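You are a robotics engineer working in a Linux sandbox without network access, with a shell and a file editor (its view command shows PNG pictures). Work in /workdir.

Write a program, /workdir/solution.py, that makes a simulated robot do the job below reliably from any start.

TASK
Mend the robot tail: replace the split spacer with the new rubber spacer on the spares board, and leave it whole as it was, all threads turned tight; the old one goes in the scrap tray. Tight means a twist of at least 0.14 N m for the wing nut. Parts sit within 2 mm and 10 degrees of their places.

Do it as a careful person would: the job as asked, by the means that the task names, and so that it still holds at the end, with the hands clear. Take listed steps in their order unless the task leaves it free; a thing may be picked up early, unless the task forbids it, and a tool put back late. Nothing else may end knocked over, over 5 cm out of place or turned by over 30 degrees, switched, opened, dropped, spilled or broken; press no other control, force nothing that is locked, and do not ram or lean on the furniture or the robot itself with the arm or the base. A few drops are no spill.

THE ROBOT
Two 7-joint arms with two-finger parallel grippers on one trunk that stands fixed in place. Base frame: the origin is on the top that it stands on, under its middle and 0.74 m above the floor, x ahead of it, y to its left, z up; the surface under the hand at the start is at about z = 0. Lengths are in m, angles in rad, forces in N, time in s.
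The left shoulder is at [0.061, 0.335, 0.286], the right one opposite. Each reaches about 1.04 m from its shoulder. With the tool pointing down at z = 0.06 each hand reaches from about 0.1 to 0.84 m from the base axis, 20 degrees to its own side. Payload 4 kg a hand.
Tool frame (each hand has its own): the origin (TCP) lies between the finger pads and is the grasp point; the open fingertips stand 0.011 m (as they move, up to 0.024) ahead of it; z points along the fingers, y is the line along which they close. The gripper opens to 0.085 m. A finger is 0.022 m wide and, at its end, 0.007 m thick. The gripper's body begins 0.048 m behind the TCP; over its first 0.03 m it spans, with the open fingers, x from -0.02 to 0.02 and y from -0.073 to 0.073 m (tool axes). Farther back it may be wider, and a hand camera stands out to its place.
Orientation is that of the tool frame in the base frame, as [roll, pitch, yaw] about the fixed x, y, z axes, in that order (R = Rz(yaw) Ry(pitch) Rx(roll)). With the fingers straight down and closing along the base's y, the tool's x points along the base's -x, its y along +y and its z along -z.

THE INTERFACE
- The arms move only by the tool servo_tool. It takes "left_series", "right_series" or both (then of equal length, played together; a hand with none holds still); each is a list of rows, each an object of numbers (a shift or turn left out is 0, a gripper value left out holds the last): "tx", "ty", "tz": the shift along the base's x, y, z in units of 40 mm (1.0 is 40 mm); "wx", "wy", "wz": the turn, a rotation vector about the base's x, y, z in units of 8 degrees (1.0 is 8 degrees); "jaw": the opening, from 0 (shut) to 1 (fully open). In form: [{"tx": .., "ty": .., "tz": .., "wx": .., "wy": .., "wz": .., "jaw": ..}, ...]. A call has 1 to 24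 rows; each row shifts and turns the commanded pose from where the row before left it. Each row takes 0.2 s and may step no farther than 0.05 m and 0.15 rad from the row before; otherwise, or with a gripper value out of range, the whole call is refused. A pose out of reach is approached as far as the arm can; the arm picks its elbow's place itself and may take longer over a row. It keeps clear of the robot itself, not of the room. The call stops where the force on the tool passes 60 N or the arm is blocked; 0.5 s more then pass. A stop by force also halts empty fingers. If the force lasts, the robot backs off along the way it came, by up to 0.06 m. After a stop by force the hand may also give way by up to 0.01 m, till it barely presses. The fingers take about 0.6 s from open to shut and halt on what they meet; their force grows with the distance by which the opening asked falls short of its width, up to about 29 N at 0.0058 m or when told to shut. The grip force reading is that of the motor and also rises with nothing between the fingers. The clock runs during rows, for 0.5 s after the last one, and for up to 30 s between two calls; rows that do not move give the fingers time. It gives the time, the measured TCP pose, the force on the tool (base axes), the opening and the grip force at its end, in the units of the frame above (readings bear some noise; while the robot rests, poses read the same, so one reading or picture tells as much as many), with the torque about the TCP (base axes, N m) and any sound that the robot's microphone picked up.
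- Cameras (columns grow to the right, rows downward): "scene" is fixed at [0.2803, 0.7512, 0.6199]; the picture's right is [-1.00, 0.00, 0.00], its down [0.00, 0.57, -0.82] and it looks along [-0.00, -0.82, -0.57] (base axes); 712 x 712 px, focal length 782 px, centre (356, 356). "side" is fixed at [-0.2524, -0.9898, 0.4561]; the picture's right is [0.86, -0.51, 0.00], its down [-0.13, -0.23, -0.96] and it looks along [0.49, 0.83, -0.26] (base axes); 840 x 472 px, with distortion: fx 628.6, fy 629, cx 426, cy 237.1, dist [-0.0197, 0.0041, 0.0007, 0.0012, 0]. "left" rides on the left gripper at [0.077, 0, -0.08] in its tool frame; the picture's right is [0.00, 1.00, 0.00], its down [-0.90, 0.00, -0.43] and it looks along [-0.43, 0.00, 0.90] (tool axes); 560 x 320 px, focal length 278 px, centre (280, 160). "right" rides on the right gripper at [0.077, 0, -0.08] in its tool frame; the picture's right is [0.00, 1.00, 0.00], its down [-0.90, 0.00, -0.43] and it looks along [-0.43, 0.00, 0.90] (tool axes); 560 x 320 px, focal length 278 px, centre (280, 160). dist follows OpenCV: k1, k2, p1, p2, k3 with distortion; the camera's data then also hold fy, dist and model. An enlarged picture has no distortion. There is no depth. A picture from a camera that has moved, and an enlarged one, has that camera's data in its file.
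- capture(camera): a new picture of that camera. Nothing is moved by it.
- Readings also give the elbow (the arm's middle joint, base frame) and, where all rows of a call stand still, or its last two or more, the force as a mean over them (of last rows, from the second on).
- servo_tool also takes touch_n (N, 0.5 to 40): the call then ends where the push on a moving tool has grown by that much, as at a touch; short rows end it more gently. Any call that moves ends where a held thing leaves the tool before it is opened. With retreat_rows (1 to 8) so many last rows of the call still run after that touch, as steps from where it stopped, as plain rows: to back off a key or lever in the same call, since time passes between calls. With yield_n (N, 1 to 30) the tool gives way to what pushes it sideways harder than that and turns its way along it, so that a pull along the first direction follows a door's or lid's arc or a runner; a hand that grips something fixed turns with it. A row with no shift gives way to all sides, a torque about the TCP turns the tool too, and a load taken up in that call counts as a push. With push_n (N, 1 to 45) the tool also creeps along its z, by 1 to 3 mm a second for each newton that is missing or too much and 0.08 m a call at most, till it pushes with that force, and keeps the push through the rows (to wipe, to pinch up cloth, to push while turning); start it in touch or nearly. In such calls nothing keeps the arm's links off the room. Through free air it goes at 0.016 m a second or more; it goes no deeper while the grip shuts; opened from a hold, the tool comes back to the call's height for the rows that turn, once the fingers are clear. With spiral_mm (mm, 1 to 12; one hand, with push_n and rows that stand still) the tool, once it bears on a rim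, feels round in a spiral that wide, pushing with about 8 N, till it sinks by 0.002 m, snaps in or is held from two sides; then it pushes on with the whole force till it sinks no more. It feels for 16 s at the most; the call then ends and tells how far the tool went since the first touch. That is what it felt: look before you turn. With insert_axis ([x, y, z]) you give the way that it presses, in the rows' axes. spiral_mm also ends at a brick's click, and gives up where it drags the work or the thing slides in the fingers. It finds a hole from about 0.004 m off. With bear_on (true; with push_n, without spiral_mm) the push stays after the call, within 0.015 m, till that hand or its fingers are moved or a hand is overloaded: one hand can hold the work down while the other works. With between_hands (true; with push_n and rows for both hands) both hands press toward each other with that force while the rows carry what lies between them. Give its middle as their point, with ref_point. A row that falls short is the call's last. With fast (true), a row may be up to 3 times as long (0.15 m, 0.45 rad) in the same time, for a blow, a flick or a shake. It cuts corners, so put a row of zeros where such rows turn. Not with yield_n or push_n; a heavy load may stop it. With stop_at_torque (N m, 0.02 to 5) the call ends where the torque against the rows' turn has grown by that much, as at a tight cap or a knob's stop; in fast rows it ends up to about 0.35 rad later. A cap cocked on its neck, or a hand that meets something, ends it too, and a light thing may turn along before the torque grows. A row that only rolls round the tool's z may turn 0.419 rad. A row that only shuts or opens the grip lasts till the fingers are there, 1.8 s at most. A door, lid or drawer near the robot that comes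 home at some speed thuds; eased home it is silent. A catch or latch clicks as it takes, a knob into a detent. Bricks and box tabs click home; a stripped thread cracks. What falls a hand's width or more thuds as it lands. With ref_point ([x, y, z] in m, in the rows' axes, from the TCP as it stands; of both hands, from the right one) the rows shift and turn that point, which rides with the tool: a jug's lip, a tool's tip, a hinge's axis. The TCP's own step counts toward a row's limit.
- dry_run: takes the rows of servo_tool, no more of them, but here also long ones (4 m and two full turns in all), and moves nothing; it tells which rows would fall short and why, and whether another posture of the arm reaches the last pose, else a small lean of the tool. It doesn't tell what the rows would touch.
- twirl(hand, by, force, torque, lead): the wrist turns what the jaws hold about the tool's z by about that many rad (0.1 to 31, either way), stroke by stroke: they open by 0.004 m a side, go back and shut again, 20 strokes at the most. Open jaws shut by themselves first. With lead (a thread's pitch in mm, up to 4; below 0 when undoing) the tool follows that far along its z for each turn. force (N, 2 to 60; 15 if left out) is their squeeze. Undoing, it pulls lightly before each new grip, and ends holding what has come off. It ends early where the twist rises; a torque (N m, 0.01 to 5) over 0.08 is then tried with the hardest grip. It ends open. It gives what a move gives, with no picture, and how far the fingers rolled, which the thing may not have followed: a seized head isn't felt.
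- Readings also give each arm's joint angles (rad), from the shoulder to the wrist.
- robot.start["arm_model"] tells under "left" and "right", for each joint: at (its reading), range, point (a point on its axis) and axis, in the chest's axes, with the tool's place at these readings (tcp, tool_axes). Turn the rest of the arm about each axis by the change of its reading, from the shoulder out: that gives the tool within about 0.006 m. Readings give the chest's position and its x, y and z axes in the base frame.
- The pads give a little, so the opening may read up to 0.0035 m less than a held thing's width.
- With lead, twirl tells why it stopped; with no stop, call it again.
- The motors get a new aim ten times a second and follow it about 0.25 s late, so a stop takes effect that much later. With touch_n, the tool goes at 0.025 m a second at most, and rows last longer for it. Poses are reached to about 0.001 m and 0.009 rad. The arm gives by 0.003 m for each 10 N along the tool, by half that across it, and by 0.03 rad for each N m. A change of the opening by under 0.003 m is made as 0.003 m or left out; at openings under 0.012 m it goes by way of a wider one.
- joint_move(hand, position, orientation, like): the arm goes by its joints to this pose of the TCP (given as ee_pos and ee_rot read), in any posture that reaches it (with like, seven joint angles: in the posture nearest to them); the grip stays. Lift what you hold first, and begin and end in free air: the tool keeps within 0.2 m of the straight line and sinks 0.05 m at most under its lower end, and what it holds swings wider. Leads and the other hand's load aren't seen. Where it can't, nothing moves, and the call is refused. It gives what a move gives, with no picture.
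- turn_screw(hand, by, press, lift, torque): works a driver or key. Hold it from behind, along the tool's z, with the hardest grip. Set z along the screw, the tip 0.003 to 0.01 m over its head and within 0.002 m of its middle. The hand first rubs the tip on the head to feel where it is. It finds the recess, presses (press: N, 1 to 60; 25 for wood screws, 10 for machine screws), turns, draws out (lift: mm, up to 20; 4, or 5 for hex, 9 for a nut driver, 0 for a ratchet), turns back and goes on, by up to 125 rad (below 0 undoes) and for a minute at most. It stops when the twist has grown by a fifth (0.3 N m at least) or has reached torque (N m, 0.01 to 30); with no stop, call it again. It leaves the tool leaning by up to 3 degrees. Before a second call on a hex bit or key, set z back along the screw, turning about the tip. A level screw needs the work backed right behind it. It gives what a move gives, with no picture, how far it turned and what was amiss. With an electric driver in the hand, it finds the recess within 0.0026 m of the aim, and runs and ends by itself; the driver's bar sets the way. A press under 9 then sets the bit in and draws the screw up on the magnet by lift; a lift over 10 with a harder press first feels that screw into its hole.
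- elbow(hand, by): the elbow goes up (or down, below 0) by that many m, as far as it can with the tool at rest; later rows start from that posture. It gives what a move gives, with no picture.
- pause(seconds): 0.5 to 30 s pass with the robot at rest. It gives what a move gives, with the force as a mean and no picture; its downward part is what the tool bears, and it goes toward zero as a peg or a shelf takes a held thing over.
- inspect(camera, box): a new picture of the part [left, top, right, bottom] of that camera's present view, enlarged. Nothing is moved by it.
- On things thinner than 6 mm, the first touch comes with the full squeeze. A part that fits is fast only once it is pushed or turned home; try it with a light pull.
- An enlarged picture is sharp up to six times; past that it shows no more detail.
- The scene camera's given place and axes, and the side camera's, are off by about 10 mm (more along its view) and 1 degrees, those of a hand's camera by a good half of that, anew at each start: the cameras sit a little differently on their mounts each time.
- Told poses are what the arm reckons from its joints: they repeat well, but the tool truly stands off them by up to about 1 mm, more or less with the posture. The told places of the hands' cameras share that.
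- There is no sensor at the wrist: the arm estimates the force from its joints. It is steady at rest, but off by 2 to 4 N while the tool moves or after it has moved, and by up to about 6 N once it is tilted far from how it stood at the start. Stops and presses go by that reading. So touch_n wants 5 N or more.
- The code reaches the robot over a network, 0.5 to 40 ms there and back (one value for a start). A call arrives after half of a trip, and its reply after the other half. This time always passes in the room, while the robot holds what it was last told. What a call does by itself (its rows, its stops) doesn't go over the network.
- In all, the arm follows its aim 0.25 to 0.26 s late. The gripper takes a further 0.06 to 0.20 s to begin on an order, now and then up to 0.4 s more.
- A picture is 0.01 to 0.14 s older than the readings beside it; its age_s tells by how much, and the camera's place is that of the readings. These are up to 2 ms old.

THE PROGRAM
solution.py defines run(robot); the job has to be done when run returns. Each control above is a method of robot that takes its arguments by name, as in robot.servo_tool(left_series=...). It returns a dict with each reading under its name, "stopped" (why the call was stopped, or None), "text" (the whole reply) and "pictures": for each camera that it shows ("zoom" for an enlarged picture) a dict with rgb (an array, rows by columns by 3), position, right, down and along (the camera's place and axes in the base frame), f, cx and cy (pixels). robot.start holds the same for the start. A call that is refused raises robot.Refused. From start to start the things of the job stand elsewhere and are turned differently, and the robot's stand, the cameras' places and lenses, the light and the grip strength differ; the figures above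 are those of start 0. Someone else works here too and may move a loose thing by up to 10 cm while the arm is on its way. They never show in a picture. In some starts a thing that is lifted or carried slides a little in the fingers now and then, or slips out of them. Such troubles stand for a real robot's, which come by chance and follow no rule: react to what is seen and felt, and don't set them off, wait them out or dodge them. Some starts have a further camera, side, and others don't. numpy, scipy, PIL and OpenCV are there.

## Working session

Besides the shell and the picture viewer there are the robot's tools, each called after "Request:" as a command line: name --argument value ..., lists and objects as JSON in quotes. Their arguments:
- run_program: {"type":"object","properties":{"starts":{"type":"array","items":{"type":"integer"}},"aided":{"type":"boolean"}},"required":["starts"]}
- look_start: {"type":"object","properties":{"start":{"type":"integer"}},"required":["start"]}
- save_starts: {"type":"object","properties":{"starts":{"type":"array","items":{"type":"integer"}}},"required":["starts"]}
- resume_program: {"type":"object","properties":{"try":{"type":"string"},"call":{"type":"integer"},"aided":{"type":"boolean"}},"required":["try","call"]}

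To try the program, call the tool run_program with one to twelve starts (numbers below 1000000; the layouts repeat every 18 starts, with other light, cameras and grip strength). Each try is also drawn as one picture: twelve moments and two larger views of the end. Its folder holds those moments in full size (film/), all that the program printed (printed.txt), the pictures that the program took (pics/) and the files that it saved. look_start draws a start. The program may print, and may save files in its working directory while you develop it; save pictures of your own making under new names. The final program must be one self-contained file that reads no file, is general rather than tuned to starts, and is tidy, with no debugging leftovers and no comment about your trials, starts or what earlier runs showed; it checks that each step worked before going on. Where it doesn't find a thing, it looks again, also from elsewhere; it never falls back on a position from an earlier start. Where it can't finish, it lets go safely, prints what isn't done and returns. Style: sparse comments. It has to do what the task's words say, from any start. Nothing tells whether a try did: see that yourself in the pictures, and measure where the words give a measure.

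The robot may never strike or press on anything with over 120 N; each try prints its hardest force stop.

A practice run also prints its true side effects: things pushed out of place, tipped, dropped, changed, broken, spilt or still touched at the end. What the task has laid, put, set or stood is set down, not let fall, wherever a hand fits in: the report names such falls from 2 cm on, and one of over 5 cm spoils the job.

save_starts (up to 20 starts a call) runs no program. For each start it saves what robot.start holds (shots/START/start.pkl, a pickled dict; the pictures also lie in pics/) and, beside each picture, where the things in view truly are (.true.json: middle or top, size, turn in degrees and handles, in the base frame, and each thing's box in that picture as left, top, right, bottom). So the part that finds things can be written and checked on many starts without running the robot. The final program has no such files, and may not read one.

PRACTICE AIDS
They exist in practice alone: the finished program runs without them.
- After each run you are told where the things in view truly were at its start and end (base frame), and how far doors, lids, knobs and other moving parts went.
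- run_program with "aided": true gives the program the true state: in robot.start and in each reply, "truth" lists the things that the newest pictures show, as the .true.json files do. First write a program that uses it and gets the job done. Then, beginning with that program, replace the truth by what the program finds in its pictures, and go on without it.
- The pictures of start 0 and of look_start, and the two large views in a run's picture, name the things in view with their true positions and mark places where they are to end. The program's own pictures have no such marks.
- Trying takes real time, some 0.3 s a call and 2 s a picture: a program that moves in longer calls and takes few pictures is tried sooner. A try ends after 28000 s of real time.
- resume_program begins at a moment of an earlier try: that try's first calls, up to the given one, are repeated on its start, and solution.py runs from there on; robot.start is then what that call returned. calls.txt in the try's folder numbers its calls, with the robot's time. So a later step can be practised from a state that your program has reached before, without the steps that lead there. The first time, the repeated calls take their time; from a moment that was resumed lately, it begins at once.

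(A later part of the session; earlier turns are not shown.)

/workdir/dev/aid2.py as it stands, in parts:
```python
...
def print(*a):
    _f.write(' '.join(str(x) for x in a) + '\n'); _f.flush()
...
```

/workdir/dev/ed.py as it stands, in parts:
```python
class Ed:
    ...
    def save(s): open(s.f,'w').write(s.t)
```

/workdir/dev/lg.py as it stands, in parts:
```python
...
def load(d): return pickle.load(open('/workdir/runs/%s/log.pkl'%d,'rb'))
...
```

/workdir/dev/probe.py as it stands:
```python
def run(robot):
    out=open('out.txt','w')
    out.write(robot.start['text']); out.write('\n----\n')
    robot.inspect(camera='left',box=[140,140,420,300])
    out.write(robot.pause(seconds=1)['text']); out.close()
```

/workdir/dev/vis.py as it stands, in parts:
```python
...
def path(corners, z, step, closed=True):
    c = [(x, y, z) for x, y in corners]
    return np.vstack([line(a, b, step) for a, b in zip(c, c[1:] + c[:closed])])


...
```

```bash
cd /workdir && python3 -c "
from PIL import Image, ImageDraw
L=[('6032','407_zoom'),('6032','419_left'),('6032','428_zoom'),('6033','342_zoom'),('6033','357_left'),('6033','367_zoom'),('6030','331_zoom'),('6030','345_zoom'),('6030','346_zoom')]
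W=Image.new('RGB',(1692,972),'white')
for i,(s,n) in enumerate(L):
    im=Image.open(f'runs/033_start{s}/pics/{n}.png').convert('RGB'); im.thumbnail((560,320))
    ImageDraw.Draw(im).text((4,4),s+' '+n,fill='red')
    W.paste(im,((i%3)*564,(i//3)*324))
W.save('/tmp/p3.png')
"; cp dev/probe.py solution.py
```

```text
(no output)
```

View /tmp/p3.png

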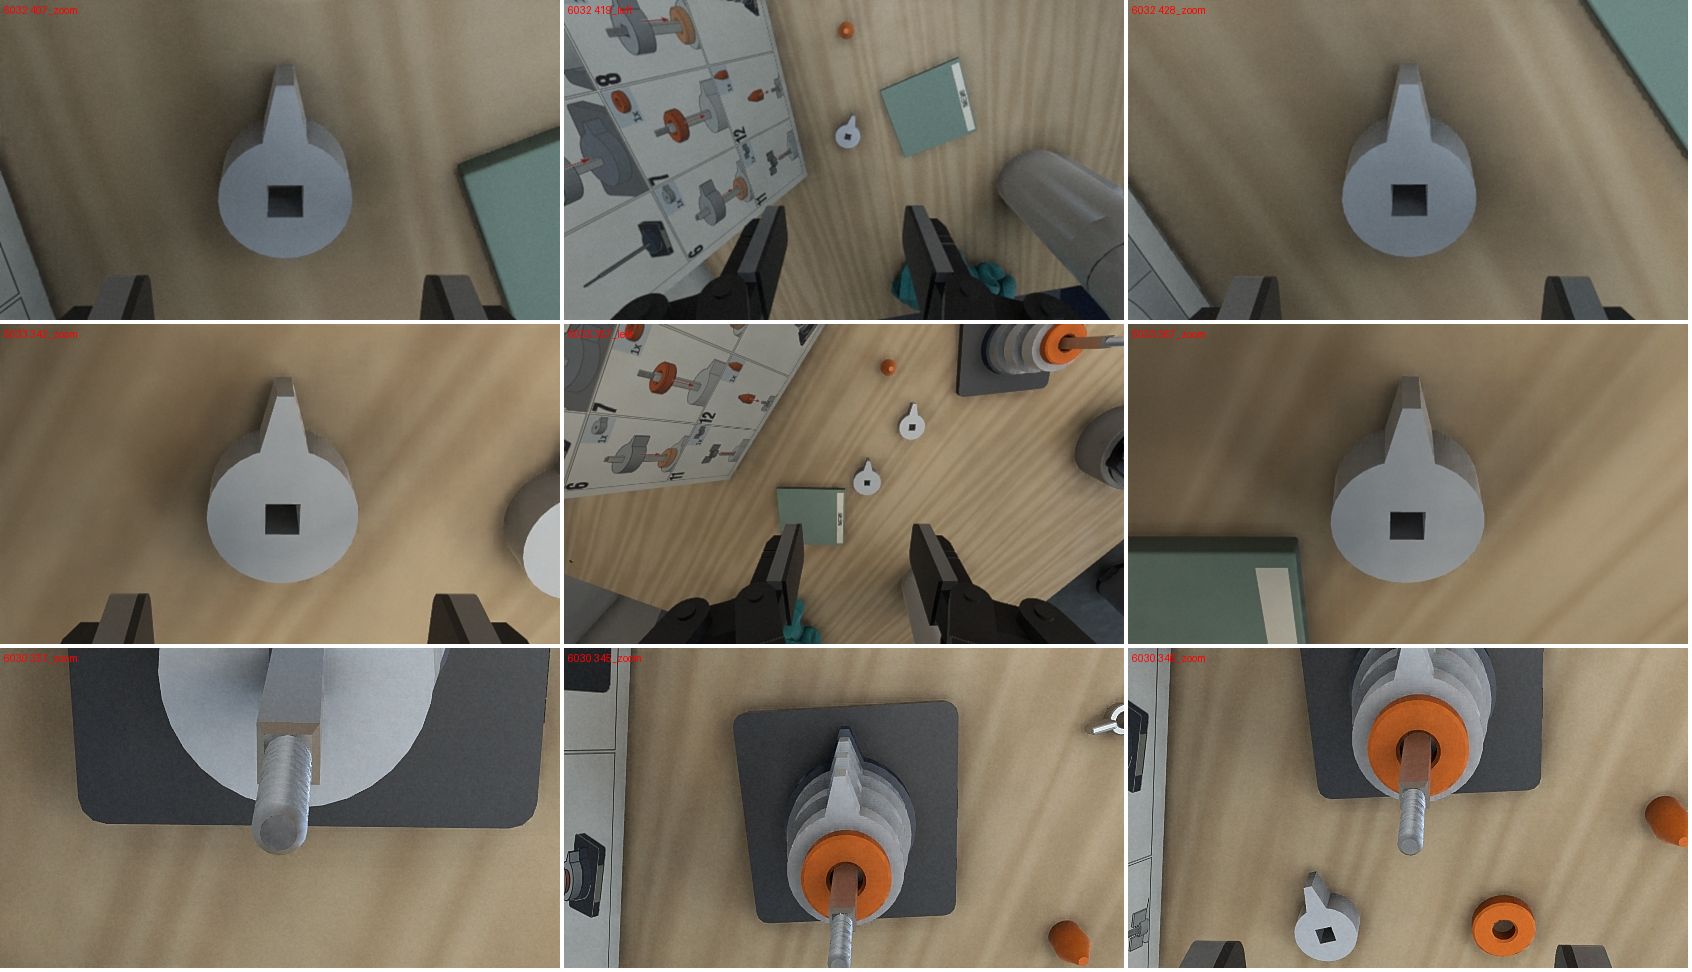

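Request:
resume_program --try "033_start6030" --call 296

```text
start 6030: the program ran to its end; ended at 458 s after 2 calls; force stops 0; side effects: none; picture: runs/035_start6030/film.png
truly, at the start (base frame, m): tail stand middle [0.342, -0.006, 0.088], turned -72.0 degrees; tail segment middle [0.345, -0.012, 0.036], turned -72.0 degrees; rubber spacer middle [0.342, -0.006, 0.049], turned -72.0 degrees; tail segment middle [0.345, -0.012, 0.062], turned -72.0 degrees; rubber spacer middle [0.342, -0.006, 0.075], turned -72.0 degrees; tail segment middle [0.345, -0.012, 0.088], turned -72.0 degrees; rubber spacer middle [0.309, 0.318, 0.011], turned 131.0 degrees; tail segment middle [0.345, -0.012, 0.113], turned -72.0 degrees; rubber spacer middle [0.342, -0.006, 0.126], turned -72.0 degrees; tail segment middle [0.345, -0.012, 0.139], turned -72.0 degrees; wing nut middle [0.342, -0.006, 0.157], turned -72.0 degrees; tail tip middle [0.342, -0.006, 0.184], turned -72.0 degrees; split spacer middle [0.342, -0.006, 0.101], turned -72.0 degrees; scrap tray top [0.34, -0.218, 0.004], turned -103.0 degrees; tail leaflet middle [0.545, 0.079, 0.133], turned -86.0 degrees; spares board middle [0.36, 0.278, 0.004], turned -95.0 degrees
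truly, at the end (base frame, m): tail stand middle [0.342, -0.006, 0.088], turned -72.0 degrees; tail segment middle [0.345, -0.012, 0.036], turned -72.0 degrees; rubber spacer middle [0.343, -0.006, 0.049], turned -72.0 degrees; tail segment middle [0.345, -0.012, 0.062], turned -72.0 degrees; rubber spacer middle [0.343, -0.006, 0.075], turned -72.0 degrees; tail segment middle [0.345, -0.012, 0.088], turned -72.0 degrees; tail segment middle [0.17, -0.044, 0.008], turned -76.0 degrees; rubber spacer middle [0.268, 0.108, 0.005], turned -30.0 degrees; tail segment middle [0.361, 0.126, 0.008], turned -60.0 degrees; wing nut middle [0.232, -0.084, 0.008], turned 32.0 degrees; tail tip middle [0.212, 0.027, 0.017], turned -75.0 degrees; split spacer middle [0.341, -0.219, 0.009], turned -42.0 degrees; scrap tray top [0.34, -0.218, 0.004], turned -103.0 degrees; tail leaflet middle [0.545, 0.079, 0.133], turned -86.0 degrees; scrap tray middle [0.34, -0.218, 0.015], turned -103.0 degrees; spares board middle [0.36, 0.278, 0.004], turned -95.0 degrees
```

```bash
cd /workdir && cp dev/final_033.py solution.py && cat runs/035_start6030/out.txt | head -24
```

```text
time_s: 456.1
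left_ee_pos: [0.3455, -0.0147, 0.2388]
left_ee_rot: [3.126, 0.726, -1.255]
left_contact_force: [1.4, 1.5, 1.0]
left_moment: [0.01, 0.18, 0.51]
left_grip_width: 0.0471
left_finger_force: 0.0
left_joint angles: [1.136, 0.944, 0.407, 0.867, -0.033, 2.049, 0.471]
left_elbow: [0.209, 0.0221, 0.531]
left hand out of reach, approached as far as the arm can: row 8 (row 8: joint 6 at its end (1 is at the shoulder); short by 0.004 m and 0.0 rad)
right_ee_pos: [0.2803, -0.6194, 0.4199]
right_ee_rot: [3.139, -0.004, 1.775]
right_contact_force: [0.9, -0.5, 1.4]
right_moment: [0.14, 0.28, -0.02]
right_grip_width: 0.0851
right_finger_force: 0.2
right_joint angles: [-0.897, 0.12, 0.037, 1.367, -0.009, 1.656, 2.707]
right_elbow: [0.0881, -0.3731, 0.7039]
left joints allow a turn about the tool's z of: [2.618, -3.491]
chest position: [0.0002, 0.0001, 0.2859]
chest axes: [[1.0, 0.0, 0.0], [0.0, 1.0, 0.0], [0.0, 0.0, 1.0]]
----
time_s: 457.6
left_ee_pos: [0.3457, -0.014, 0.2387]
```

```bash
cd /workdir && cmp solution.py runs/033_start6024/solution.py && echo "identical to run 033" && python3 -m py_compile solution.py && grep -n -i -E "#DEV|note\('|truth|open\(|\.save\(|pickle|start [0-9]|trial" solution.py; grep -n "print(" solution.py; rm -rf __pycache__
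```

```text
identical to run 033
1617:        print('Stopped: %s. Not done: %s.' % (trouble, '; '.join(name for name, _ in steps)))
1621:        print('The hand is not clear: %s.' % trouble)
```

Request:
run_program --starts '[6036,6037,6038,6039,6040,6041,6042,6043,6044,6045,6046,6047]'

```text
start 6036: the program ran to its end; ended at 996 s after 686 calls; force stops 0; side effects: none; picture: runs/036_start6036/film.png
truly, at the start (base frame, m): tail stand middle [0.283, -0.132, 0.088], turned -84.0 degrees; tail segment middle [0.284, -0.138, 0.036], turned -84.0 degrees; rubber spacer middle [0.283, -0.132, 0.049], turned -84.0 degrees; tail segment middle [0.284, -0.138, 0.062], turned -84.0 degrees; rubber spacer middle [0.283, -0.132, 0.075], turned -84.0 degrees; tail segment middle [0.284, -0.138, 0.088], turned -84.0 degrees; rubber spacer middle [0.324, 0.198, 0.013], turned 162.0 degrees; tail segment middle [0.284, -0.138, 0.113], turned -84.0 degrees; rubber spacer middle [0.283, -0.132, 0.126], turned -84.0 degrees; tail segment middle [0.284, -0.138, 0.139], turned -84.0 degrees; wing nut middle [0.283, -0.132, 0.157], turned -84.0 degrees; tail tip middle [0.283, -0.132, 0.184], turned -84.0 degrees; split spacer middle [0.283, -0.132, 0.101], turned -84.0 degrees; scrap tray top [0.294, -0.354, 0.004], turned -107.0 degrees; tail leaflet middle [0.481, -0.105, 0.133], turned -86.0 degrees; spares board middle [0.284, 0.151, 0.004], turned -83.0 degrees
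truly, at the end (base frame, m): tail stand middle [0.286, -0.132, 0.088], turned -81.0 degrees; tail segment middle [0.287, -0.139, 0.036], turned -81.0 degrees; rubber spacer middle [0.286, -0.133, 0.049], turned -81.0 degrees; tail segment middle [0.287, -0.139, 0.062], turned -81.0 degrees; rubber spacer middle [0.286, -0.133, 0.075], turned -81.0 degrees; tail segment middle [0.287, -0.139, 0.088], turned -81.0 degrees; rubber spacer middle [0.287, -0.132, 0.101], turned 126.0 degrees; tail segment middle [0.287, -0.139, 0.114], turned -77.0 degrees; rubber spacer middle [0.286, -0.133, 0.127], turned -84.0 degrees; tail segment middle [0.287, -0.139, 0.14], turned -82.0 degrees; wing nut middle [0.286, -0.132, 0.155], turned 94.0 degrees; tail tip middle [0.286, -0.132, 0.183], turned -97.0 degrees; split spacer middle [0.294, -0.355, 0.009], turned -65.0 degrees; scrap tray top [0.294, -0.355, 0.004], turned -107.0 degrees; tail leaflet middle [0.481, -0.105, 0.133], turned -86.0 degrees; scrap tray middle [0.294, -0.355, 0.015], turned -107.0 degrees

start 6037: the program ran to its end; ended at 1143 s after 1297 calls; force stops 0; side effects: none; picture: runs/036_start6037/film.png
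truly, at the start (base frame, m): tail stand middle [0.422, 0.075, 0.088], turned -119.0 degrees; tail segment middle [0.419, 0.069, 0.036], turned -119.0 degrees; rubber spacer middle [0.422, 0.075, 0.049], turned -119.0 degrees; tail segment middle [0.419, 0.069, 0.062], turned -119.0 degrees; rubber spacer middle [0.422, 0.075, 0.075], turned -119.0 degrees; tail segment middle [0.419, 0.069, 0.088], turned -119.0 degrees; rubber spacer middle [0.363, 0.232, 0.012], turned 27.0 degrees; tail segment middle [0.419, 0.069, 0.113], turned -119.0 degrees; rubber spacer middle [0.422, 0.075, 0.126], turned -119.0 degrees; tail segment middle [0.419, 0.069, 0.139], turned -119.0 degrees; wing nut middle [0.422, 0.075, 0.157], turned -119.0 degrees; tail tip middle [0.422, 0.075, 0.184], turned -119.0 degrees; split spacer middle [0.422, 0.075, 0.101], turned -119.0 degrees; scrap tray top [0.374, -0.276, 0.004], turned -112.0 degrees; spares board middle [0.418, 0.234, 0.004], turned -78.0 degrees; tail leaflet middle [0.627, -0.04, 0.133], turned -90.0 degrees
truly, at the end (base frame, m): tail stand middle [0.424, 0.074, 0.088], turned -122.0 degrees; tail segment middle [0.42, 0.069, 0.036], turned -122.0 degrees; rubber spacer middle [0.424, 0.075, 0.049], turned -122.0 degrees; tail segment middle [0.42, 0.069, 0.062], turned -122.0 degrees; rubber spacer middle [0.424, 0.074, 0.075], turned -122.0 degrees; tail segment middle [0.42, 0.069, 0.088], turned -122.0 degrees; rubber spacer middle [0.424, 0.074, 0.101], turned -10.0 degrees; tail segment middle [0.42, 0.068, 0.114], turned -122.0 degrees; rubber spacer middle [0.424, 0.074, 0.127], turned -95.0 degrees; tail segment middle [0.421, 0.069, 0.14], turned -122.0 degrees; wing nut middle [0.424, 0.074, 0.155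], turned -127.0 degrees; tail tip middle [0.424, 0.074, 0.183], turned -85.0 degrees; split spacer middle [0.374, -0.276, 0.009], turned -90.0 degrees; scrap tray top [0.374, -0.276, 0.004], turned -112.0 degrees; tail leaflet middle [0.627, -0.04, 0.133], turned -90.0 degrees; spares board middle [0.418, 0.234, 0.004], turned -78.0 degrees

start 6038: the program ran to its end; ended at 904 s after 626 calls; force stops 0; side effects: none; picture: runs/036_start6038/film.png
truly, at the start (base frame, m): tail stand middle [0.213, -0.139, 0.088], turned -113.0 degrees; tail segment middle [0.21, -0.145, 0.036], turned -113.0 degrees; rubber spacer middle [0.213, -0.139, 0.049], turned -113.0 degrees; tail segment middle [0.21, -0.145, 0.062], turned -113.0 degrees; rubber spacer middle [0.213, -0.139, 0.075], turned -113.0 degrees; tail segment middle [0.21, -0.145, 0.088], turned -113.0 degrees; rubber spacer middle [0.358, 0.27, 0.013], turned 41.0 degrees; tail segment middle [0.21, -0.145, 0.113], turned -113.0 degrees; rubber spacer middle [0.213, -0.139, 0.126], turned -113.0 degrees; tail segment middle [0.21, -0.145, 0.139], turned -113.0 degrees; wing nut middle [0.213, -0.139, 0.157], turned -113.0 degrees; tail tip middle [0.213, -0.139, 0.184], turned -113.0 degrees; split spacer middle [0.213, -0.139, 0.101], turned -113.0 degrees; scrap tray top [0.361, -0.22, 0.004], turned -114.0 degrees; tail leaflet middle [0.596, -0.031, 0.133], turned -83.0 degrees; scrap tray middle [0.361, -0.22, 0.015], turned -114.0 degrees
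truly, at the end (base frame, m): tail stand middle [0.213, -0.139, 0.088], turned -113.0 degrees; tail segment middle [0.21, -0.145, 0.036], turned -113.0 degrees; rubber spacer middle [0.213, -0.14, 0.049], turned -113.0 degrees; tail segment middle [0.21, -0.146, 0.062], turned -113.0 degrees; rubber spacer middle [0.213, -0.14, 0.075], turned -113.0 degrees; tail segment middle [0.21, -0.146, 0.088], turned -113.0 degrees; rubber spacer middle [0.213, -0.14, 0.101], turned -27.0 degrees; tail segment middle [0.21, -0.146, 0.114], turned -113.0 degrees; rubber spacer middle [0.213, -0.14, 0.127], turned -158.0 degrees; tail segment middle [0.211, -0.145, 0.14], turned -114.0 degrees; wing nut middle [0.213, -0.139, 0.155], turned 114.0 degrees; tail tip middle [0.213, -0.139, 0.183], turned -114.0 degrees; split spacer middle [0.362, -0.22, 0.009], turned -69.0 degrees; scrap tray top [0.361, -0.22, 0.004], turned -114.0 degrees; scrap tray middle [0.361, -0.22, 0.015], turned -114.0 degrees

start 6039: the program ran to its end; ended at 928 s after 613 calls; force stops 0; side effects: none; picture: runs/036_start6039/film.png
truly, at the start (base frame, m): tail stand middle [0.402, -0.01, 0.088], turned -106.0 degrees; tail segment middle [0.4, -0.017, 0.036], turned -106.0 degrees; tail segment middle [0.4, -0.017, 0.062], turned -106.0 degrees; tail segment middle [0.4, -0.017, 0.088], turned -106.0 degrees; rubber spacer middle [0.357, 0.238, 0.013], turned -18.0 degrees; tail segment middle [0.4, -0.017, 0.113], turned -106.0 degrees; rubber spacer middle [0.402, -0.01, 0.126], turned -106.0 degrees; tail segment middle [0.401, -0.017, 0.139], turned -106.0 degrees; wing nut middle [0.402, -0.01, 0.157], turned -106.0 degrees; tail tip middle [0.402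, -0.01, 0.184], turned -106.0 degrees; split spacer middle [0.402, -0.01, 0.101], turned -106.0 degrees; scrap tray top [0.343, -0.249, 0.004], turned -94.0 degrees; tail leaflet middle [0.584, 0.033, 0.133], turned -89.0 degrees; scrap tray middle [0.343, -0.249, 0.015], turned -94.0 degrees; spares board middle [0.392, 0.247, 0.004], turned -91.0 degrees
truly, at the end (base frame, m): tail stand middle [0.402, -0.014, 0.088], turned -115.0 degrees; tail segment middle [0.399, -0.02, 0.036], turned -115.0 degrees; tail segment middle [0.399, -0.02, 0.062], turned -115.0 degrees; rubber spacer middle [0.402, -0.014, 0.075], turned -115.0 degrees; tail segment middle [0.399, -0.02, 0.088], turned -115.0 degrees; rubber spacer middle [0.401, -0.014, 0.101], turned -18.0 degrees; tail segment middle [0.398, -0.02, 0.114], turned -115.0 degrees; rubber spacer middle [0.402, -0.014, 0.127], turned -100.0 degrees; tail segment middle [0.399, -0.02, 0.14], turned -116.0 degrees; wing nut middle [0.402, -0.014, 0.155], turned 112.0 degrees; tail tip middle [0.402, -0.014, 0.183], turned -87.0 degrees; split spacer middle [0.343, -0.25, 0.009], turned -79.0 degrees; scrap tray top [0.343, -0.249, 0.004], turned -94.0 degrees; tail leaflet middle [0.584, 0.033, 0.133], turned -89.0 degrees; scrap tray middle [0.343, -0.249, 0.015], turned -94.0 degrees; spares board middle [0.392, 0.247, 0.004], turned -91.0 degrees

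start 6040: the program ran to its end; ended at 922 s after 633 calls; force stops 0; side effects: none; picture: runs/036_start6040/film.png
truly, at the start (base frame, m): tail stand middle [0.358, -0.045, 0.088], turned -9.0 degrees; tail segment middle [0.365, -0.046, 0.036], turned -9.0 degrees; rubber spacer middle [0.358, -0.045, 0.049], turned -9.0 degrees; tail segment middle [0.365, -0.046, 0.062], turned -9.0 degrees; rubber spacer middle [0.358, -0.045, 0.075], turned -9.0 degrees; tail segment middle [0.365, -0.046, 0.088], turned -9.0 degrees; rubber spacer middle [0.392, 0.264, 0.012], turned 129.0 degrees; tail segment middle [0.365, -0.046, 0.113], turned -9.0 degrees; rubber spacer middle [0.358, -0.045, 0.126], turned -9.0 degrees; tail segment middle [0.365, -0.045, 0.139], turned -9.0 degrees; wing nut middle [0.358, -0.045, 0.157], turned -9.0 degrees; tail tip middle [0.358, -0.045, 0.184], turned -9.0 degrees; split spacer middle [0.358, -0.045, 0.101], turned -9.0 degrees; scrap tray top [0.357, -0.261, 0.004], turned -109.0 degrees; tail leaflet middle [0.569, -0.005, 0.133], turned -86.0 degrees; spares board middle [0.338, 0.225, 0.004], turned -90.0 degrees
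truly, at the end (base frame, m): tail stand middle [0.358, -0.045, 0.088], turned -9.0 degrees; tail segment middle [0.365, -0.046, 0.036], turned -9.0 degrees; rubber spacer middle [0.358, -0.045, 0.049], turned -9.0 degrees; tail segment middle [0.365, -0.046, 0.062], turned -9.0 degrees; rubber spacer middle [0.359, -0.045, 0.075], turned -9.0 degrees; tail segment middle [0.365, -0.046, 0.088], turned -9.0 degrees; rubber spacer middle [0.359, -0.045, 0.101], turned 109.0 degrees; tail segment middle [0.365, -0.046, 0.114], turned -10.0 degrees; rubber spacer middle [0.358, -0.045, 0.127], turned 36.0 degrees; tail segment middle [0.365, -0.046, 0.14], turned -10.0 degrees; wing nut middle [0.358, -0.045, 0.155], turned 180.0 degrees; tail tip middle [0.358, -0.045, 0.183], turned -11.0 degrees; split spacer middle [0.357, -0.262, 0.009], turned 25.0 degrees; scrap tray top [0.357, -0.261, 0.004], turned -109.0 degrees; tail leaflet middle [0.569, -0.005, 0.133], turned -86.0 degrees; scrap tray middle [0.357, -0.261, 0.015], turned -109.0 degrees

start 6041: the program ran to its end; ended at 955 s after 623 calls; force stops 0; side effects: none; picture: runs/036_start6041/film.png
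truly, at the start (base frame, m): tail stand middle [0.292, 0.117, 0.088], turned -93.0 degrees; tail segment middle [0.291, 0.111, 0.036], turned -93.0 degrees; rubber spacer middle [0.292, 0.117, 0.049], turned -93.0 degrees; tail segment middle [0.291, 0.111, 0.062], turned -93.0 degrees; rubber spacer middle [0.292, 0.117, 0.075], turned -93.0 degrees; tail segment middle [0.291, 0.111, 0.088], turned -93.0 degrees; rubber spacer middle [0.349, 0.316, 0.011], turned 60.0 degrees; tail segment middle [0.291, 0.111, 0.113], turned -93.0 degrees; rubber spacer middle [0.292, 0.117, 0.126], turned -93.0 degrees; tail segment middle [0.291, 0.111, 0.139], turned -93.0 degrees; wing nut middle [0.292, 0.117, 0.157], turned -93.0 degrees; tail tip middle [0.292, 0.117, 0.184], turned -93.0 degrees; split spacer middle [0.292, 0.117, 0.101], turned -93.0 degrees; scrap tray top [0.319, -0.117, 0.004], turned -125.0 degrees; tail leaflet middle [0.515, 0.029, 0.133], turned -86.0 degrees; scrap tray middle [0.319, -0.117, 0.015], turned -125.0 degrees
truly, at the end (base frame, m): tail stand middle [0.291, 0.117, 0.088], turned -102.0 degrees; tail segment middle [0.29, 0.111, 0.036], turned -102.0 degrees; rubber spacer middle [0.291, 0.117, 0.049], turned -102.0 degrees; tail segment middle [0.29, 0.111, 0.062], turned -102.0 degrees; rubber spacer middle [0.291, 0.117, 0.075], turned -101.0 degrees; tail segment middle [0.29, 0.111, 0.088], turned -101.0 degrees; rubber spacer middle [0.29, 0.117, 0.101], turned 2.0 degrees; tail segment middle [0.29, 0.111, 0.114], turned -98.0 degrees; rubber spacer middle [0.291, 0.117, 0.127], turned -27.0 degrees; tail segment middle [0.29, 0.111, 0.14], turned -102.0 degrees; wing nut middle [0.291, 0.117, 0.155], turned 129.0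 degrees; tail tip middle [0.291, 0.117, 0.183], turned -57.0 degrees; split spacer middle [0.32, -0.118, 0.009], turned -95.0 degrees; scrap tray top [0.32, -0.117, 0.004], turned -125.0 degrees; tail leaflet middle [0.515, 0.029, 0.133], turned -86.0 degrees; spares board middle [0.291, 0.273, 0.004], turned -104.0 degrees

start 6042: the program ran to its end; ended at 921 s after 623 calls; force stops 0; side effects: none; picture: runs/036_start6042/film.png
truly, at the start (base frame, m): tail stand middle [0.276, 0.035, 0.088], turned -127.0 degrees; tail segment middle [0.272, 0.03, 0.036], turned -127.0 degrees; tail segment middle [0.272, 0.03, 0.062], turned -127.0 degrees; rubber spacer middle [0.276, 0.035, 0.075], turned -127.0 degrees; tail segment middle [0.272, 0.03, 0.088], turned -127.0 degrees; rubber spacer middle [0.3, 0.294, 0.013], turned -78.0 degrees; tail segment middle [0.272, 0.03, 0.113], turned -127.0 degrees; rubber spacer middle [0.276, 0.035, 0.126], turned -127.0 degrees; tail segment middle [0.272, 0.029, 0.139], turned -127.0 degrees; wing nut middle [0.276, 0.035, 0.157], turned -127.0 degrees; tail tip middle [0.276, 0.035, 0.184], turned -127.0 degrees; split spacer middle [0.276, 0.035, 0.101], turned -127.0 degrees; scrap tray top [0.346, -0.18, 0.004], turned -56.0 degrees; tail leaflet middle [0.481, 0.132, 0.133], turned -90.0 degrees; scrap tray middle [0.346, -0.18, 0.015], turned -56.0 degrees; spares board middle [0.265, 0.279, 0.004], turned -112.0 degrees
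truly, at the end (base frame, m): tail stand middle [0.276, 0.035, 0.088], turned -132.0 degrees; tail segment middle [0.272, 0.03, 0.036], turned -132.0 degrees; tail segment middle [0.272, 0.03, 0.062], turned -132.0 degrees; rubber spacer middle [0.276, 0.035, 0.075], turned -132.0 degrees; tail segment middle [0.272, 0.03, 0.088], turned -132.0 degrees; rubber spacer middle [0.276, 0.034, 0.101], turned -60.0 degrees; tail segment middle [0.272, 0.03, 0.114], turned -132.0 degrees; rubber spacer middle [0.276, 0.034, 0.127], turned -99.0 degrees; tail segment middle [0.272, 0.029, 0.14], turned -133.0 degrees; wing nut middle [0.276, 0.035, 0.155], turned -129.0 degrees; tail tip middle [0.276, 0.034, 0.183], turned -119.0 degrees; split spacer middle [0.346, -0.181, 0.009], turned 155.0 degrees; scrap tray top [0.346, -0.18, 0.004], turned -56.0 degrees; tail leaflet middle [0.481, 0.132, 0.133], turned -90.0 degrees; scrap tray middle [0.346, -0.18, 0.015], turned -56.0 degrees; spares board middle [0.265, 0.279, 0.004], turned -112.0 degrees

start 6043: the program ran to its end; ended at 895 s after 591 calls; force stops 0; side effects: none; picture: runs/036_start6043/film.png
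truly, at the start (base frame, m): tail stand middle [0.263, -0.058, 0.088], turned -125.0 degrees; tail segment middle [0.259, -0.063, 0.036], turned -125.0 degrees; rubber spacer middle [0.263, -0.058, 0.049], turned -125.0 degrees; tail segment middle [0.259, -0.063, 0.062], turned -125.0 degrees; rubber spacer middle [0.263, -0.058, 0.075], turned -125.0 degrees; tail segment middle [0.259, -0.063, 0.088], turned -125.0 degrees; rubber spacer middle [0.214, 0.171, 0.013], turned -17.0 degrees; tail segment middle [0.259, -0.063, 0.113], turned -125.0 degrees; rubber spacer middle [0.263, -0.058, 0.126], turned -125.0 degrees; tail segment middle [0.259, -0.064, 0.139], turned -125.0 degrees; wing nut middle [0.263, -0.058, 0.157], turned -125.0 degrees; tail tip middle [0.263, -0.058, 0.184], turned -125.0 degrees; split spacer middle [0.263, -0.058, 0.101], turned -125.0 degrees; scrap tray top [0.211, -0.225, 0.004], turned -105.0 degrees; tail leaflet middle [0.481, 0.012, 0.133], turned -89.0 degrees; scrap tray middle [0.211, -0.225, 0.015], turned -105.0 degrees
truly, at the end (base frame, m): tail stand middle [0.262, -0.059, 0.088], turned -127.0 degrees; tail segment middle [0.258, -0.064, 0.036], turned -127.0 degrees; rubber spacer middle [0.262, -0.059, 0.049], turned -127.0 degrees; tail segment middle [0.258, -0.064, 0.062], turned -127.0 degrees; rubber spacer middle [0.262, -0.059, 0.075], turned -127.0 degrees; tail segment middle [0.258, -0.064, 0.088], turned -127.0 degrees; rubber spacer middle [0.262, -0.059, 0.101], turned -24.0 degrees; tail segment middle [0.259, -0.064, 0.114], turned -127.0 degrees; rubber spacer middle [0.262, -0.058, 0.127], turned -67.0 degrees; tail segment middle [0.258, -0.065, 0.14], turned -127.0 degrees; wing nut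 middle [0.262, -0.059, 0.155], turned 135.0 degrees; tail tip middle [0.262, -0.059, 0.183], turned -143.0 degrees; split spacer middle [0.213, -0.226, 0.009], turned -90.0 degrees; scrap tray top [0.211, -0.225, 0.004], turned -105.0 degrees; tail leaflet middle [0.481, 0.012, 0.133], turned -89.0 degrees; scrap tray middle [0.211, -0.225, 0.015], turned -105.0 degrees

start 6044: the program ran to its end; ended at 1022 s after 689 calls; force stops 0; side effects: none; picture: runs/036_start6044/film.png
truly, at the start (base frame, m): tail stand middle [0.354, 0.007, 0.088], turned -152.0 degrees; tail segment middle [0.349, 0.004, 0.036], turned -152.0 degrees; tail segment middle [0.349, 0.004, 0.062], turned -152.0 degrees; rubber spacer middle [0.354, 0.007, 0.075], turned -152.0 degrees; tail segment middle [0.349, 0.004, 0.088], turned -152.0 degrees; rubber spacer middle [0.315, 0.329, 0.011], turned 52.0 degrees; tail segment middle [0.349, 0.004, 0.113], turned -152.0 degrees; rubber spacer middle [0.354, 0.007, 0.126], turned -152.0 degrees; tail segment middle [0.349, 0.004, 0.139], turned -152.0 degrees; wing nut middle [0.354, 0.007, 0.157], turned -152.0 degrees; tail tip middle [0.354, 0.007, 0.184], turned -152.0 degrees; split spacer middle [0.354, 0.007, 0.101], turned -152.0 degrees; scrap tray top [0.323, -0.197, 0.004], turned -69.0 degrees; tail leaflet middle [0.565, -0.02, 0.133], turned -93.0 degrees; scrap tray middle [0.323, -0.197, 0.015], turned -69.0 degrees; spares board middle [0.35, 0.27, 0.004], turned -106.0 degrees
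truly, at the end (base frame, m): tail stand middle [0.356, 0.006, 0.088], turned -155.0 degrees; tail segment middle [0.35, 0.003, 0.036], turned -155.0 degrees; tail segment middle [0.35, 0.003, 0.062], turned -155.0 degrees; rubber spacer middle [0.356, 0.006, 0.075], turned -155.0 degrees; tail segment middle [0.35, 0.003, 0.088], turned -155.0 degrees; rubber spacer middle [0.356, 0.006, 0.101], turned 17.0 degrees; tail segment middle [0.35, 0.004, 0.114], turned -155.0 degrees; rubber spacer middle [0.356, 0.006, 0.127], turned -139.0 degrees; tail segment middle [0.35, 0.004, 0.14], turned -156.0 degrees; wing nut middle [0.356, 0.006, 0.155], turned -147.0 degrees; tail tip middle [0.356, 0.006, 0.183], turned -171.0 degrees; split spacer middle [0.322, -0.199, 0.009], turned 97.0 degrees; scrap tray top [0.323, -0.197, 0.004], turned -69.0 degrees; tail leaflet middle [0.565, -0.02, 0.133], turned -93.0 degrees; scrap tray middle [0.323, -0.197, 0.015], turned -69.0 degrees; spares board middle [0.35, 0.27, 0.004], turned -105.0 degrees

start 6045: the program ran to its end; ended at 953 s after 646 calls; force stops 0; side effects: none; picture: runs/036_start6045/film.png
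truly, at the start (base frame, m): tail stand middle [0.417, -0.102, 0.088], turned -148.0 degrees; tail segment middle [0.412, -0.106, 0.036], turned -148.0 degrees; rubber spacer middle [0.417, -0.102, 0.049], turned -148.0 degrees; tail segment middle [0.412, -0.106, 0.062], turned -148.0 degrees; rubber spacer middle [0.417, -0.102, 0.075], turned -148.0 degrees; tail segment middle [0.412, -0.106, 0.088], turned -148.0 degrees; rubber spacer middle [0.414, 0.175, 0.01], turned 161.0 degrees; tail segment middle [0.412, -0.106, 0.113], turned -148.0 degrees; rubber spacer middle [0.417, -0.102, 0.126], turned -148.0 degrees; tail segment middle [0.412, -0.106, 0.139], turned -148.0 degrees; wing nut middle [0.417, -0.102, 0.157], turned -148.0 degrees; tail tip middle [0.417, -0.102, 0.184], turned -148.0 degrees; split spacer middle [0.417, -0.102, 0.101], turned -148.0 degrees; scrap tray top [0.422, -0.298, 0.004], turned -122.0 degrees; tail leaflet middle [0.611, 0.001, 0.133], turned -90.0 degrees; scrap tray middle [0.422, -0.298, 0.015], turned -122.0 degrees
truly, at the end (base frame, m): tail stand middle [0.417, -0.101, 0.088], turned -154.0 degrees; tail segment middle [0.411, -0.104, 0.036], turned -154.0 degrees; rubber spacer middle [0.417, -0.101, 0.049], turned -154.0 degrees; tail segment middle [0.411, -0.104, 0.062], turned -154.0 degrees; rubber spacer middle [0.417, -0.101, 0.075], turned -154.0 degrees; tail segment middle [0.411, -0.104, 0.088], turned -154.0 degrees; rubber spacer middle [0.417, -0.101, 0.101], turned 168.0 degrees; tail segment middle [0.412, -0.104, 0.114], turned -154.0 degrees; rubber spacer middle [0.417, -0.101, 0.127], turned -155.0 degrees; tail segment middle [0.411, -0.104, 0.14], turned -154.0 degrees; wing nut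 middle [0.417, -0.101, 0.155], turned -152.0 degrees; tail tip middle [0.417, -0.101, 0.183], turned -140.0 degrees; split spacer middle [0.422, -0.298, 0.009], turned -107.0 degrees; scrap tray top [0.422, -0.299, 0.004], turned -122.0 degrees; tail leaflet middle [0.611, 0.001, 0.133], turned -90.0 degrees; scrap tray middle [0.422, -0.299, 0.015], turned -122.0 degrees

start 6046: the program ran to its end; ended at 1015 s after 718 calls; force stops 0; side effects: none; picture: runs/036_start6046/film.png
truly, at the start (base frame, m): tail stand middle [0.283, -0.094, 0.088], turned -74.0 degrees; tail segment middle [0.284, -0.1, 0.036], turned -74.0 degrees; rubber spacer middle [0.283, -0.094, 0.049], turned -74.0 degrees; tail segment middle [0.284, -0.1, 0.062], turned -74.0 degrees; rubber spacer middle [0.283, -0.094, 0.075], turned -74.0 degrees; tail segment middle [0.284, -0.1, 0.088], turned -74.0 degrees; rubber spacer middle [0.227, 0.181, 0.013], turned 173.0 degrees; tail segment middle [0.284, -0.1, 0.113], turned -74.0 degrees; rubber spacer middle [0.283, -0.094, 0.126], turned -74.0 degrees; tail segment middle [0.285, -0.101, 0.139], turned -74.0 degrees; wing nut middle [0.283, -0.094, 0.157], turned -74.0 degrees; tail tip middle [0.283, -0.094, 0.184], turned -74.0 degrees; split spacer middle [0.283, -0.094, 0.101], turned -74.0 degrees; scrap tray top [0.273, -0.315, 0.004], turned -124.0 degrees; tail leaflet middle [0.483, -0.078, 0.133], turned -91.0 degrees; scrap tray middle [0.273, -0.315, 0.015], turned -124.0 degrees
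truly, at the end (base frame, m): tail stand middle [0.283, -0.094, 0.088], turned -74.0 degrees; tail segment middle [0.284, -0.101, 0.036], turned -74.0 degrees; rubber spacer middle [0.282, -0.095, 0.049], turned -75.0 degrees; tail segment middle [0.284, -0.101, 0.062], turned -75.0 degrees; rubber spacer middle [0.282, -0.095, 0.075], turned -75.0 degrees; tail segment middle [0.284, -0.101, 0.088], turned -75.0 degrees; rubber spacer middle [0.282, -0.095, 0.101], turned 144.0 degrees; tail segment middle [0.285, -0.101, 0.114], turned -74.0 degrees; rubber spacer middle [0.283, -0.094, 0.127], turned -60.0 degrees; tail segment middle [0.285, -0.101, 0.14], turned -75.0 degrees; wing nut middle [0.283, -0.094, 0.155], turned 122.0 degrees; tail tip middle [0.283, -0.094, 0.183], turned -91.0 degrees; split spacer middle [0.273, -0.315, 0.009], turned -64.0 degrees; scrap tray top [0.273, -0.314, 0.004], turned -124.0 degrees; tail leaflet middle [0.483, -0.078, 0.133], turned -91.0 degrees; scrap tray middle [0.273, -0.314, 0.015], turned -124.0 degrees

start 6047: the program ran to its end; ended at 964 s after 647 calls; force stops 0; side effects: none; picture: runs/036_start6047/film.png
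truly, at the start (base frame, m): tail stand middle [0.333, 0.057, 0.088], turned -71.0 degrees; tail segment middle [0.335, 0.051, 0.036], turned -71.0 degrees; rubber spacer middle [0.333, 0.057, 0.049], turned -71.0 degrees; tail segment middle [0.335, 0.051, 0.062], turned -71.0 degrees; rubber spacer middle [0.333, 0.057, 0.075], turned -71.0 degrees; tail segment middle [0.335, 0.051, 0.088], turned -71.0 degrees; rubber spacer middle [0.39, 0.317, 0.013], turned -120.0 degrees; tail segment middle [0.335, 0.051, 0.113], turned -71.0 degrees; rubber spacer middle [0.333, 0.057, 0.126], turned -71.0 degrees; tail segment middle [0.335, 0.051, 0.139], turned -71.0 degrees; wing nut middle [0.333, 0.057, 0.157], turned -71.0 degrees; tail tip middle [0.333, 0.057, 0.184], turned -71.0 degrees; split spacer middle [0.333, 0.057, 0.101], turned -71.0 degrees; scrap tray top [0.3, -0.151, 0.004], turned -91.0 degrees; tail leaflet middle [0.585, 0.03, 0.133], turned -90.0 degrees; scrap tray middle [0.3, -0.151, 0.015], turned -91.0 degrees
truly, at the end (base frame, m): tail stand middle [0.334, 0.057, 0.088], turned -72.0 degrees; tail segment middle [0.335, 0.051, 0.036], turned -72.0 degrees; rubber spacer middle [0.333, 0.057, 0.049], turned -72.0 degrees; tail segment middle [0.335, 0.051, 0.062], turned -72.0 degrees; rubber spacer middle [0.333, 0.057, 0.075], turned -71.0 degrees; tail segment middle [0.336, 0.051, 0.088], turned -71.0 degrees; rubber spacer middle [0.334, 0.057, 0.101], turned -176.0 degrees; tail segment middle [0.336, 0.051, 0.114], turned -69.0 degrees; rubber spacer middle [0.334, 0.057, 0.127], turned -118.0 degrees; tail segment middle [0.336, 0.051, 0.14], turned -72.0 degrees; wing nut middle [0.334, 0.057, 0.155], turned 128.0 degrees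; tail tip middle [0.334, 0.057, 0.183], turned -58.0 degrees; split spacer middle [0.3, -0.15, 0.009], turned -31.0 degrees; scrap tray top [0.3, -0.151, 0.004], turned -91.0 degrees; tail leaflet middle [0.585, 0.03, 0.133], turned -90.0 degrees; scrap tray middle [0.3, -0.151, 0.015], turned -91.0 degrees
```

```bash
cd /workdir && for s in $(seq 6036 6047); do d=runs/036_start$s; echo "$s printed=[$(cat $d/printed.txt 2>/dev/null | tr '\n' ' ')] pauses: $(grep pause $d/calls.txt | awk '{print $1"@"$2}' | tr '\n' ' ') dry=$(grep -c dry_run $d/calls.txt) joint=$(grep -c joint_move $d/calls.txt) cap=$(grep -c capture $d/calls.txt)"; done; awk '{print $4}' runs/036_start6037/calls.txt | uniq -c | awk '$1>8' | head; ls dev
```

```text
6036 printed=[] pauses:  dry=35 joint=1 cap=8
6037 printed=[] pauses: 253@413.0 806@463.6 922@624.7 970@677.5  dry=591 joint=2 cap=11
6038 printed=[] pauses:  dry=34 joint=1 cap=8
6039 printed=[] pauses:  dry=34 joint=1 cap=8
6040 printed=[] pauses:  dry=35 joint=1 cap=8
6041 printed=[] pauses:  dry=35 joint=1 cap=8
6042 printed=[] pauses:  dry=36 joint=1 cap=8
6043 printed=[] pauses:  dry=35 joint=1 cap=8
6044 printed=[] pauses:  dry=38 joint=1 cap=8
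6045 printed=[] pauses:  dry=35 joint=1 cap=8
6046 printed=[] pauses: 189@310.7 378@550.6  dry=73 joint=1 cap=17
6047 printed=[] pauses: 168@286.6 354@539.1  dry=39 joint=1 cap=10
     80 servo_tool
    533 dry_run
     12 servo_tool
     10 servo_tool
    101 servo_tool
     10 servo_tool
     10 servo_tool
     10 servo_tool
aid1.py
aid2.py
base.py
build.py
ctl.py
ctl_022.py
ctl_023.py
ctl_024b.py
ctl_025.py
ctl_026.py
ctl_027.py
ctl_028.py
ctl_033.py
ed.py
final_028.py
final_033.py
hooks.py
lg.py
lm.py
ls.sh
mont.py
p.sh
probe.py
t1.py
t10.py
t11.py
t12.py
t13.py
t14.py
t15.py
t16.py
t17.py
t18.py
t19.py
t2.py
t20.py
t21.py
t22.py
t23.py
t24.py
t25.py
t26.py
t27.py
t28.py
t29.py
t3.py
t4.py
t5.py
t6.py
t7.py
t8.py
t9.py
vis.py
```

View /workdir/runs/036_start6037/film.png

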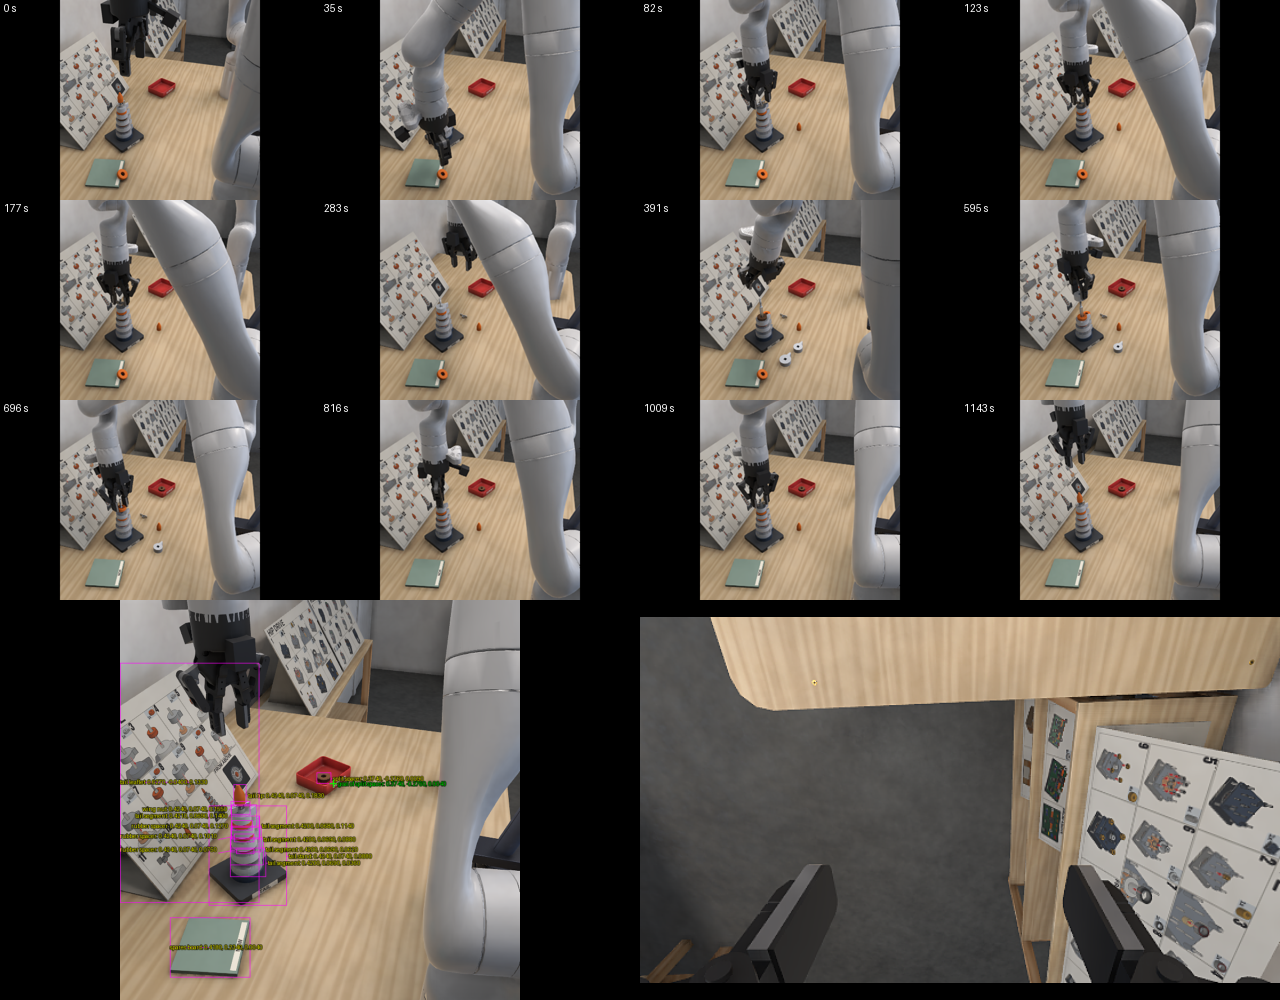

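```bash
cd /workdir && cat > dev/around.py <<'E'
import json,glob,os,sys
from PIL import Image, ImageDraw
def pics(d):
    calls=[l.split() for l in open(d+'/calls.txt')]
    pc=[(int(l[0]),l[1]) for l in calls if l[-1] in('inspect','capture')]
    ps=sorted((p for p in glob.glob(d+'/pics/*.png') if not os.path.basename(p).startswith('000')),key=lambda p:int(os.path.basename(p).split('_')[0]))
    assert len(pc)==len(ps),(len(pc),len(ps))
    return calls,list(zip(pc,ps))
def mont(rows,out,w=420,h=240):
    n=max(len(r) for r in rows)
    W=Image.new('RGB',(n*(w+3),len(rows)*(h+3)),'white')
    for j,r in enumerate(rows):
        for i,(lab,p) in enumerate(r):
            im=Image.open(p).convert('RGB'); im.thumbnail((w,h)); ImageDraw.Draw(im).text((4,4),lab,fill='red'); W.paste(im,(i*(w+3),j*(h+3)))
    W.save(out)
if __name__=='__main__':
    rows=[]
    for a in sys.argv[2:]:
        d,c,b,f=a.split(':'); c=int(c)
        calls,P=pics('runs/'+d)
        sel=[x for x in P if x[0][0]<c][-int(b):]+[x for x in P if x[0][0]>c][:int(f)]
        rows.append([(f'{d[-4:]} call {k} t={t}',p) for (k,t),p in sel])
        print(d,c,' '.join(f'{l[0]}:{l[-1][:5]}@{l[1]}' for l in calls if c-9<int(l[0])<c+4))
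        for (k,t),p in sel: print('    ',k,os.path.basename(p),json.load(open(p[:-4]+'.json'))['position'])
    mont(rows,sys.argv[1])
E
python3 dev/around.py /tmp/a.png 036_start6037:253:2:2 036_start6037:806:2:2 036_start6037:922:2:2 036_start6037:970:2:2; python3 dev/around.py /tmp/b.png 036_start6046:189:2:2 036_start6046:378:2:2 036_start6047:168:2:2 036_start6047:354:2:2
```

```text
036_start6037 253 245:servo@401.1 246:servo@402.0 247:servo@406.8 248:servo@407.7 249:dry_r@407.8 250:dry_r@407.9 251:servo@408.8 252:servo@411.5 253:pause@413.0 254:servo@414.4 255:dry_r@414.5 256:dry_r@414.5
     234 273_zoom.png [0.2924, 0.0853, 0.1634]
     240 280_zoom.png [0.439, 0.0596, 0.3529]
     259 300_left.png [0.4087, -0.2158, 0.3596]
     263 304_zoom.png [0.369, -0.3185, 0.1995]
036_start6037 806 798:dry_r@461.7 799:dry_r@461.7 800:dry_r@461.8 801:dry_r@461.8 802:dry_r@461.9 803:dry_r@461.9 804:dry_r@462.0 805:dry_r@462.1 806:pause@463.6 807:servo@464.9 808:servo@471.0 809:servo@472.1
     269 310_zoom.png [0.364, -0.3824, 0.2005]
     272 313_zoom.png [0.2553, -0.3676, 0.2006]
     816 860_left.png [0.3164, -0.2276, 0.3607]
     820 864_zoom.png [0.3159, -0.2757, 0.2504]
036_start6037 922 914:servo@612.9 915:servo@615.8 916:servo@616.8 917:servo@618.3 918:servo@619.3 919:servo@621.0 920:dry_r@621.1 921:servo@623.1 922:pause@624.7 923:servo@625.8 924:servo@627.4 925:dry_r@627.5
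     908 956_zoom.png [0.386, 0.0068, 0.3256]
     913 961_zoom.png [0.5034, -0.1193, 0.1609]
     928 977_left.png [0.5044, -0.1182, 0.3608]
     932 981_zoom.png [0.4837, -0.1264, 0.1997]
036_start6037 970 962:servo@671.4 963:servo@673.4 964:inspe@673.4 965:dry_r@673.7 966:servo@674.6 967:servo@675.6 968:inspe@675.6 969:inspe@675.8 970:pause@677.5 971:servo@678.8 972:dry_r@678.9 973:servo@679.9
     968 1018_zoom.png [0.4888, 0.0374, 0.3302]
     969 1019_zoom.png [0.4888, 0.0374, 0.3302]
     974 1024_zoom.png [0.4885, 0.0367, 0.3304]
     975 1025_zoom.png [0.4885, 0.0367, 0.3304]
036_start6046 189 181:servo@302.6 182:servo@303.6 183:dry_r@303.7 184:servo@304.6 185:servo@306.8 186:servo@308.1 187:captu@308.1 188:servo@309.1 189:pause@310.7 190:servo@311.8 191:servo@314.7 192:dry_r@314.8
     173 207_zoom.png [0.3032, -0.1683, 0.3251]
     187 222_left.png [0.2026, -0.2464, 0.2805]
     195 231_left.png [0.2066, -0.2668, 0.3606]
     200 236_zoom.png [0.1407, -0.2112, 0.2617]
036_start6046 378 370:servo@538.8 371:servo@539.8 372:servo@541.1 373:servo@542.7 374:servo@544.5 375:dry_r@544.5 376:servo@547.1 377:servo@549.1 378:pause@550.6 379:servo@551.8 380:dry_r@551.9 381:servo@553.2
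     360 405_zoom.png [0.3042, -0.1721, 0.3225]
     368 413_zoom.png [0.163, -0.284, 0.1612]
     383 429_left.png [0.3034, -0.1356, 0.3595]
     387 433_zoom.png [0.2463, 0.0269, 0.1999]
036_start6047 168 160:servo@276.9 161:captu@276.9 162:servo@277.9 163:servo@279.9 164:inspe@279.9 165:servo@281.2 166:servo@283.9 167:servo@285.1 168:pause@286.6 169:servo@287.9 170:servo@290.9 171:dry_r@291.0
     161 193_left.png [0.4389, -0.1027, 0.2802]
     164 196_zoom.png [0.4487, -0.1196, 0.1555]
     174 207_left.png [0.4469, -0.122, 0.3602]
     178 211_zoom.png [0.4516, -0.1183, 0.1997]
036_start6047 354 346:servo@529.0 347:servo@530.1 348:inspe@530.1 349:servo@531.2 350:servo@534.1 351:servo@535.0 352:servo@536.4 353:servo@537.5 354:pause@539.1 355:servo@540.2 356:servo@543.1 357:dry_r@543.3
     343 387_zoom.png [0.3657, -0.0128, 0.3244]
     348 392_zoom.png [0.4496, 0.1135, 0.1597]
     360 404_left.png [0.4503, 0.1143, 0.36]
     364 408_zoom.png [0.3948, 0.1112, 0.2001]
```

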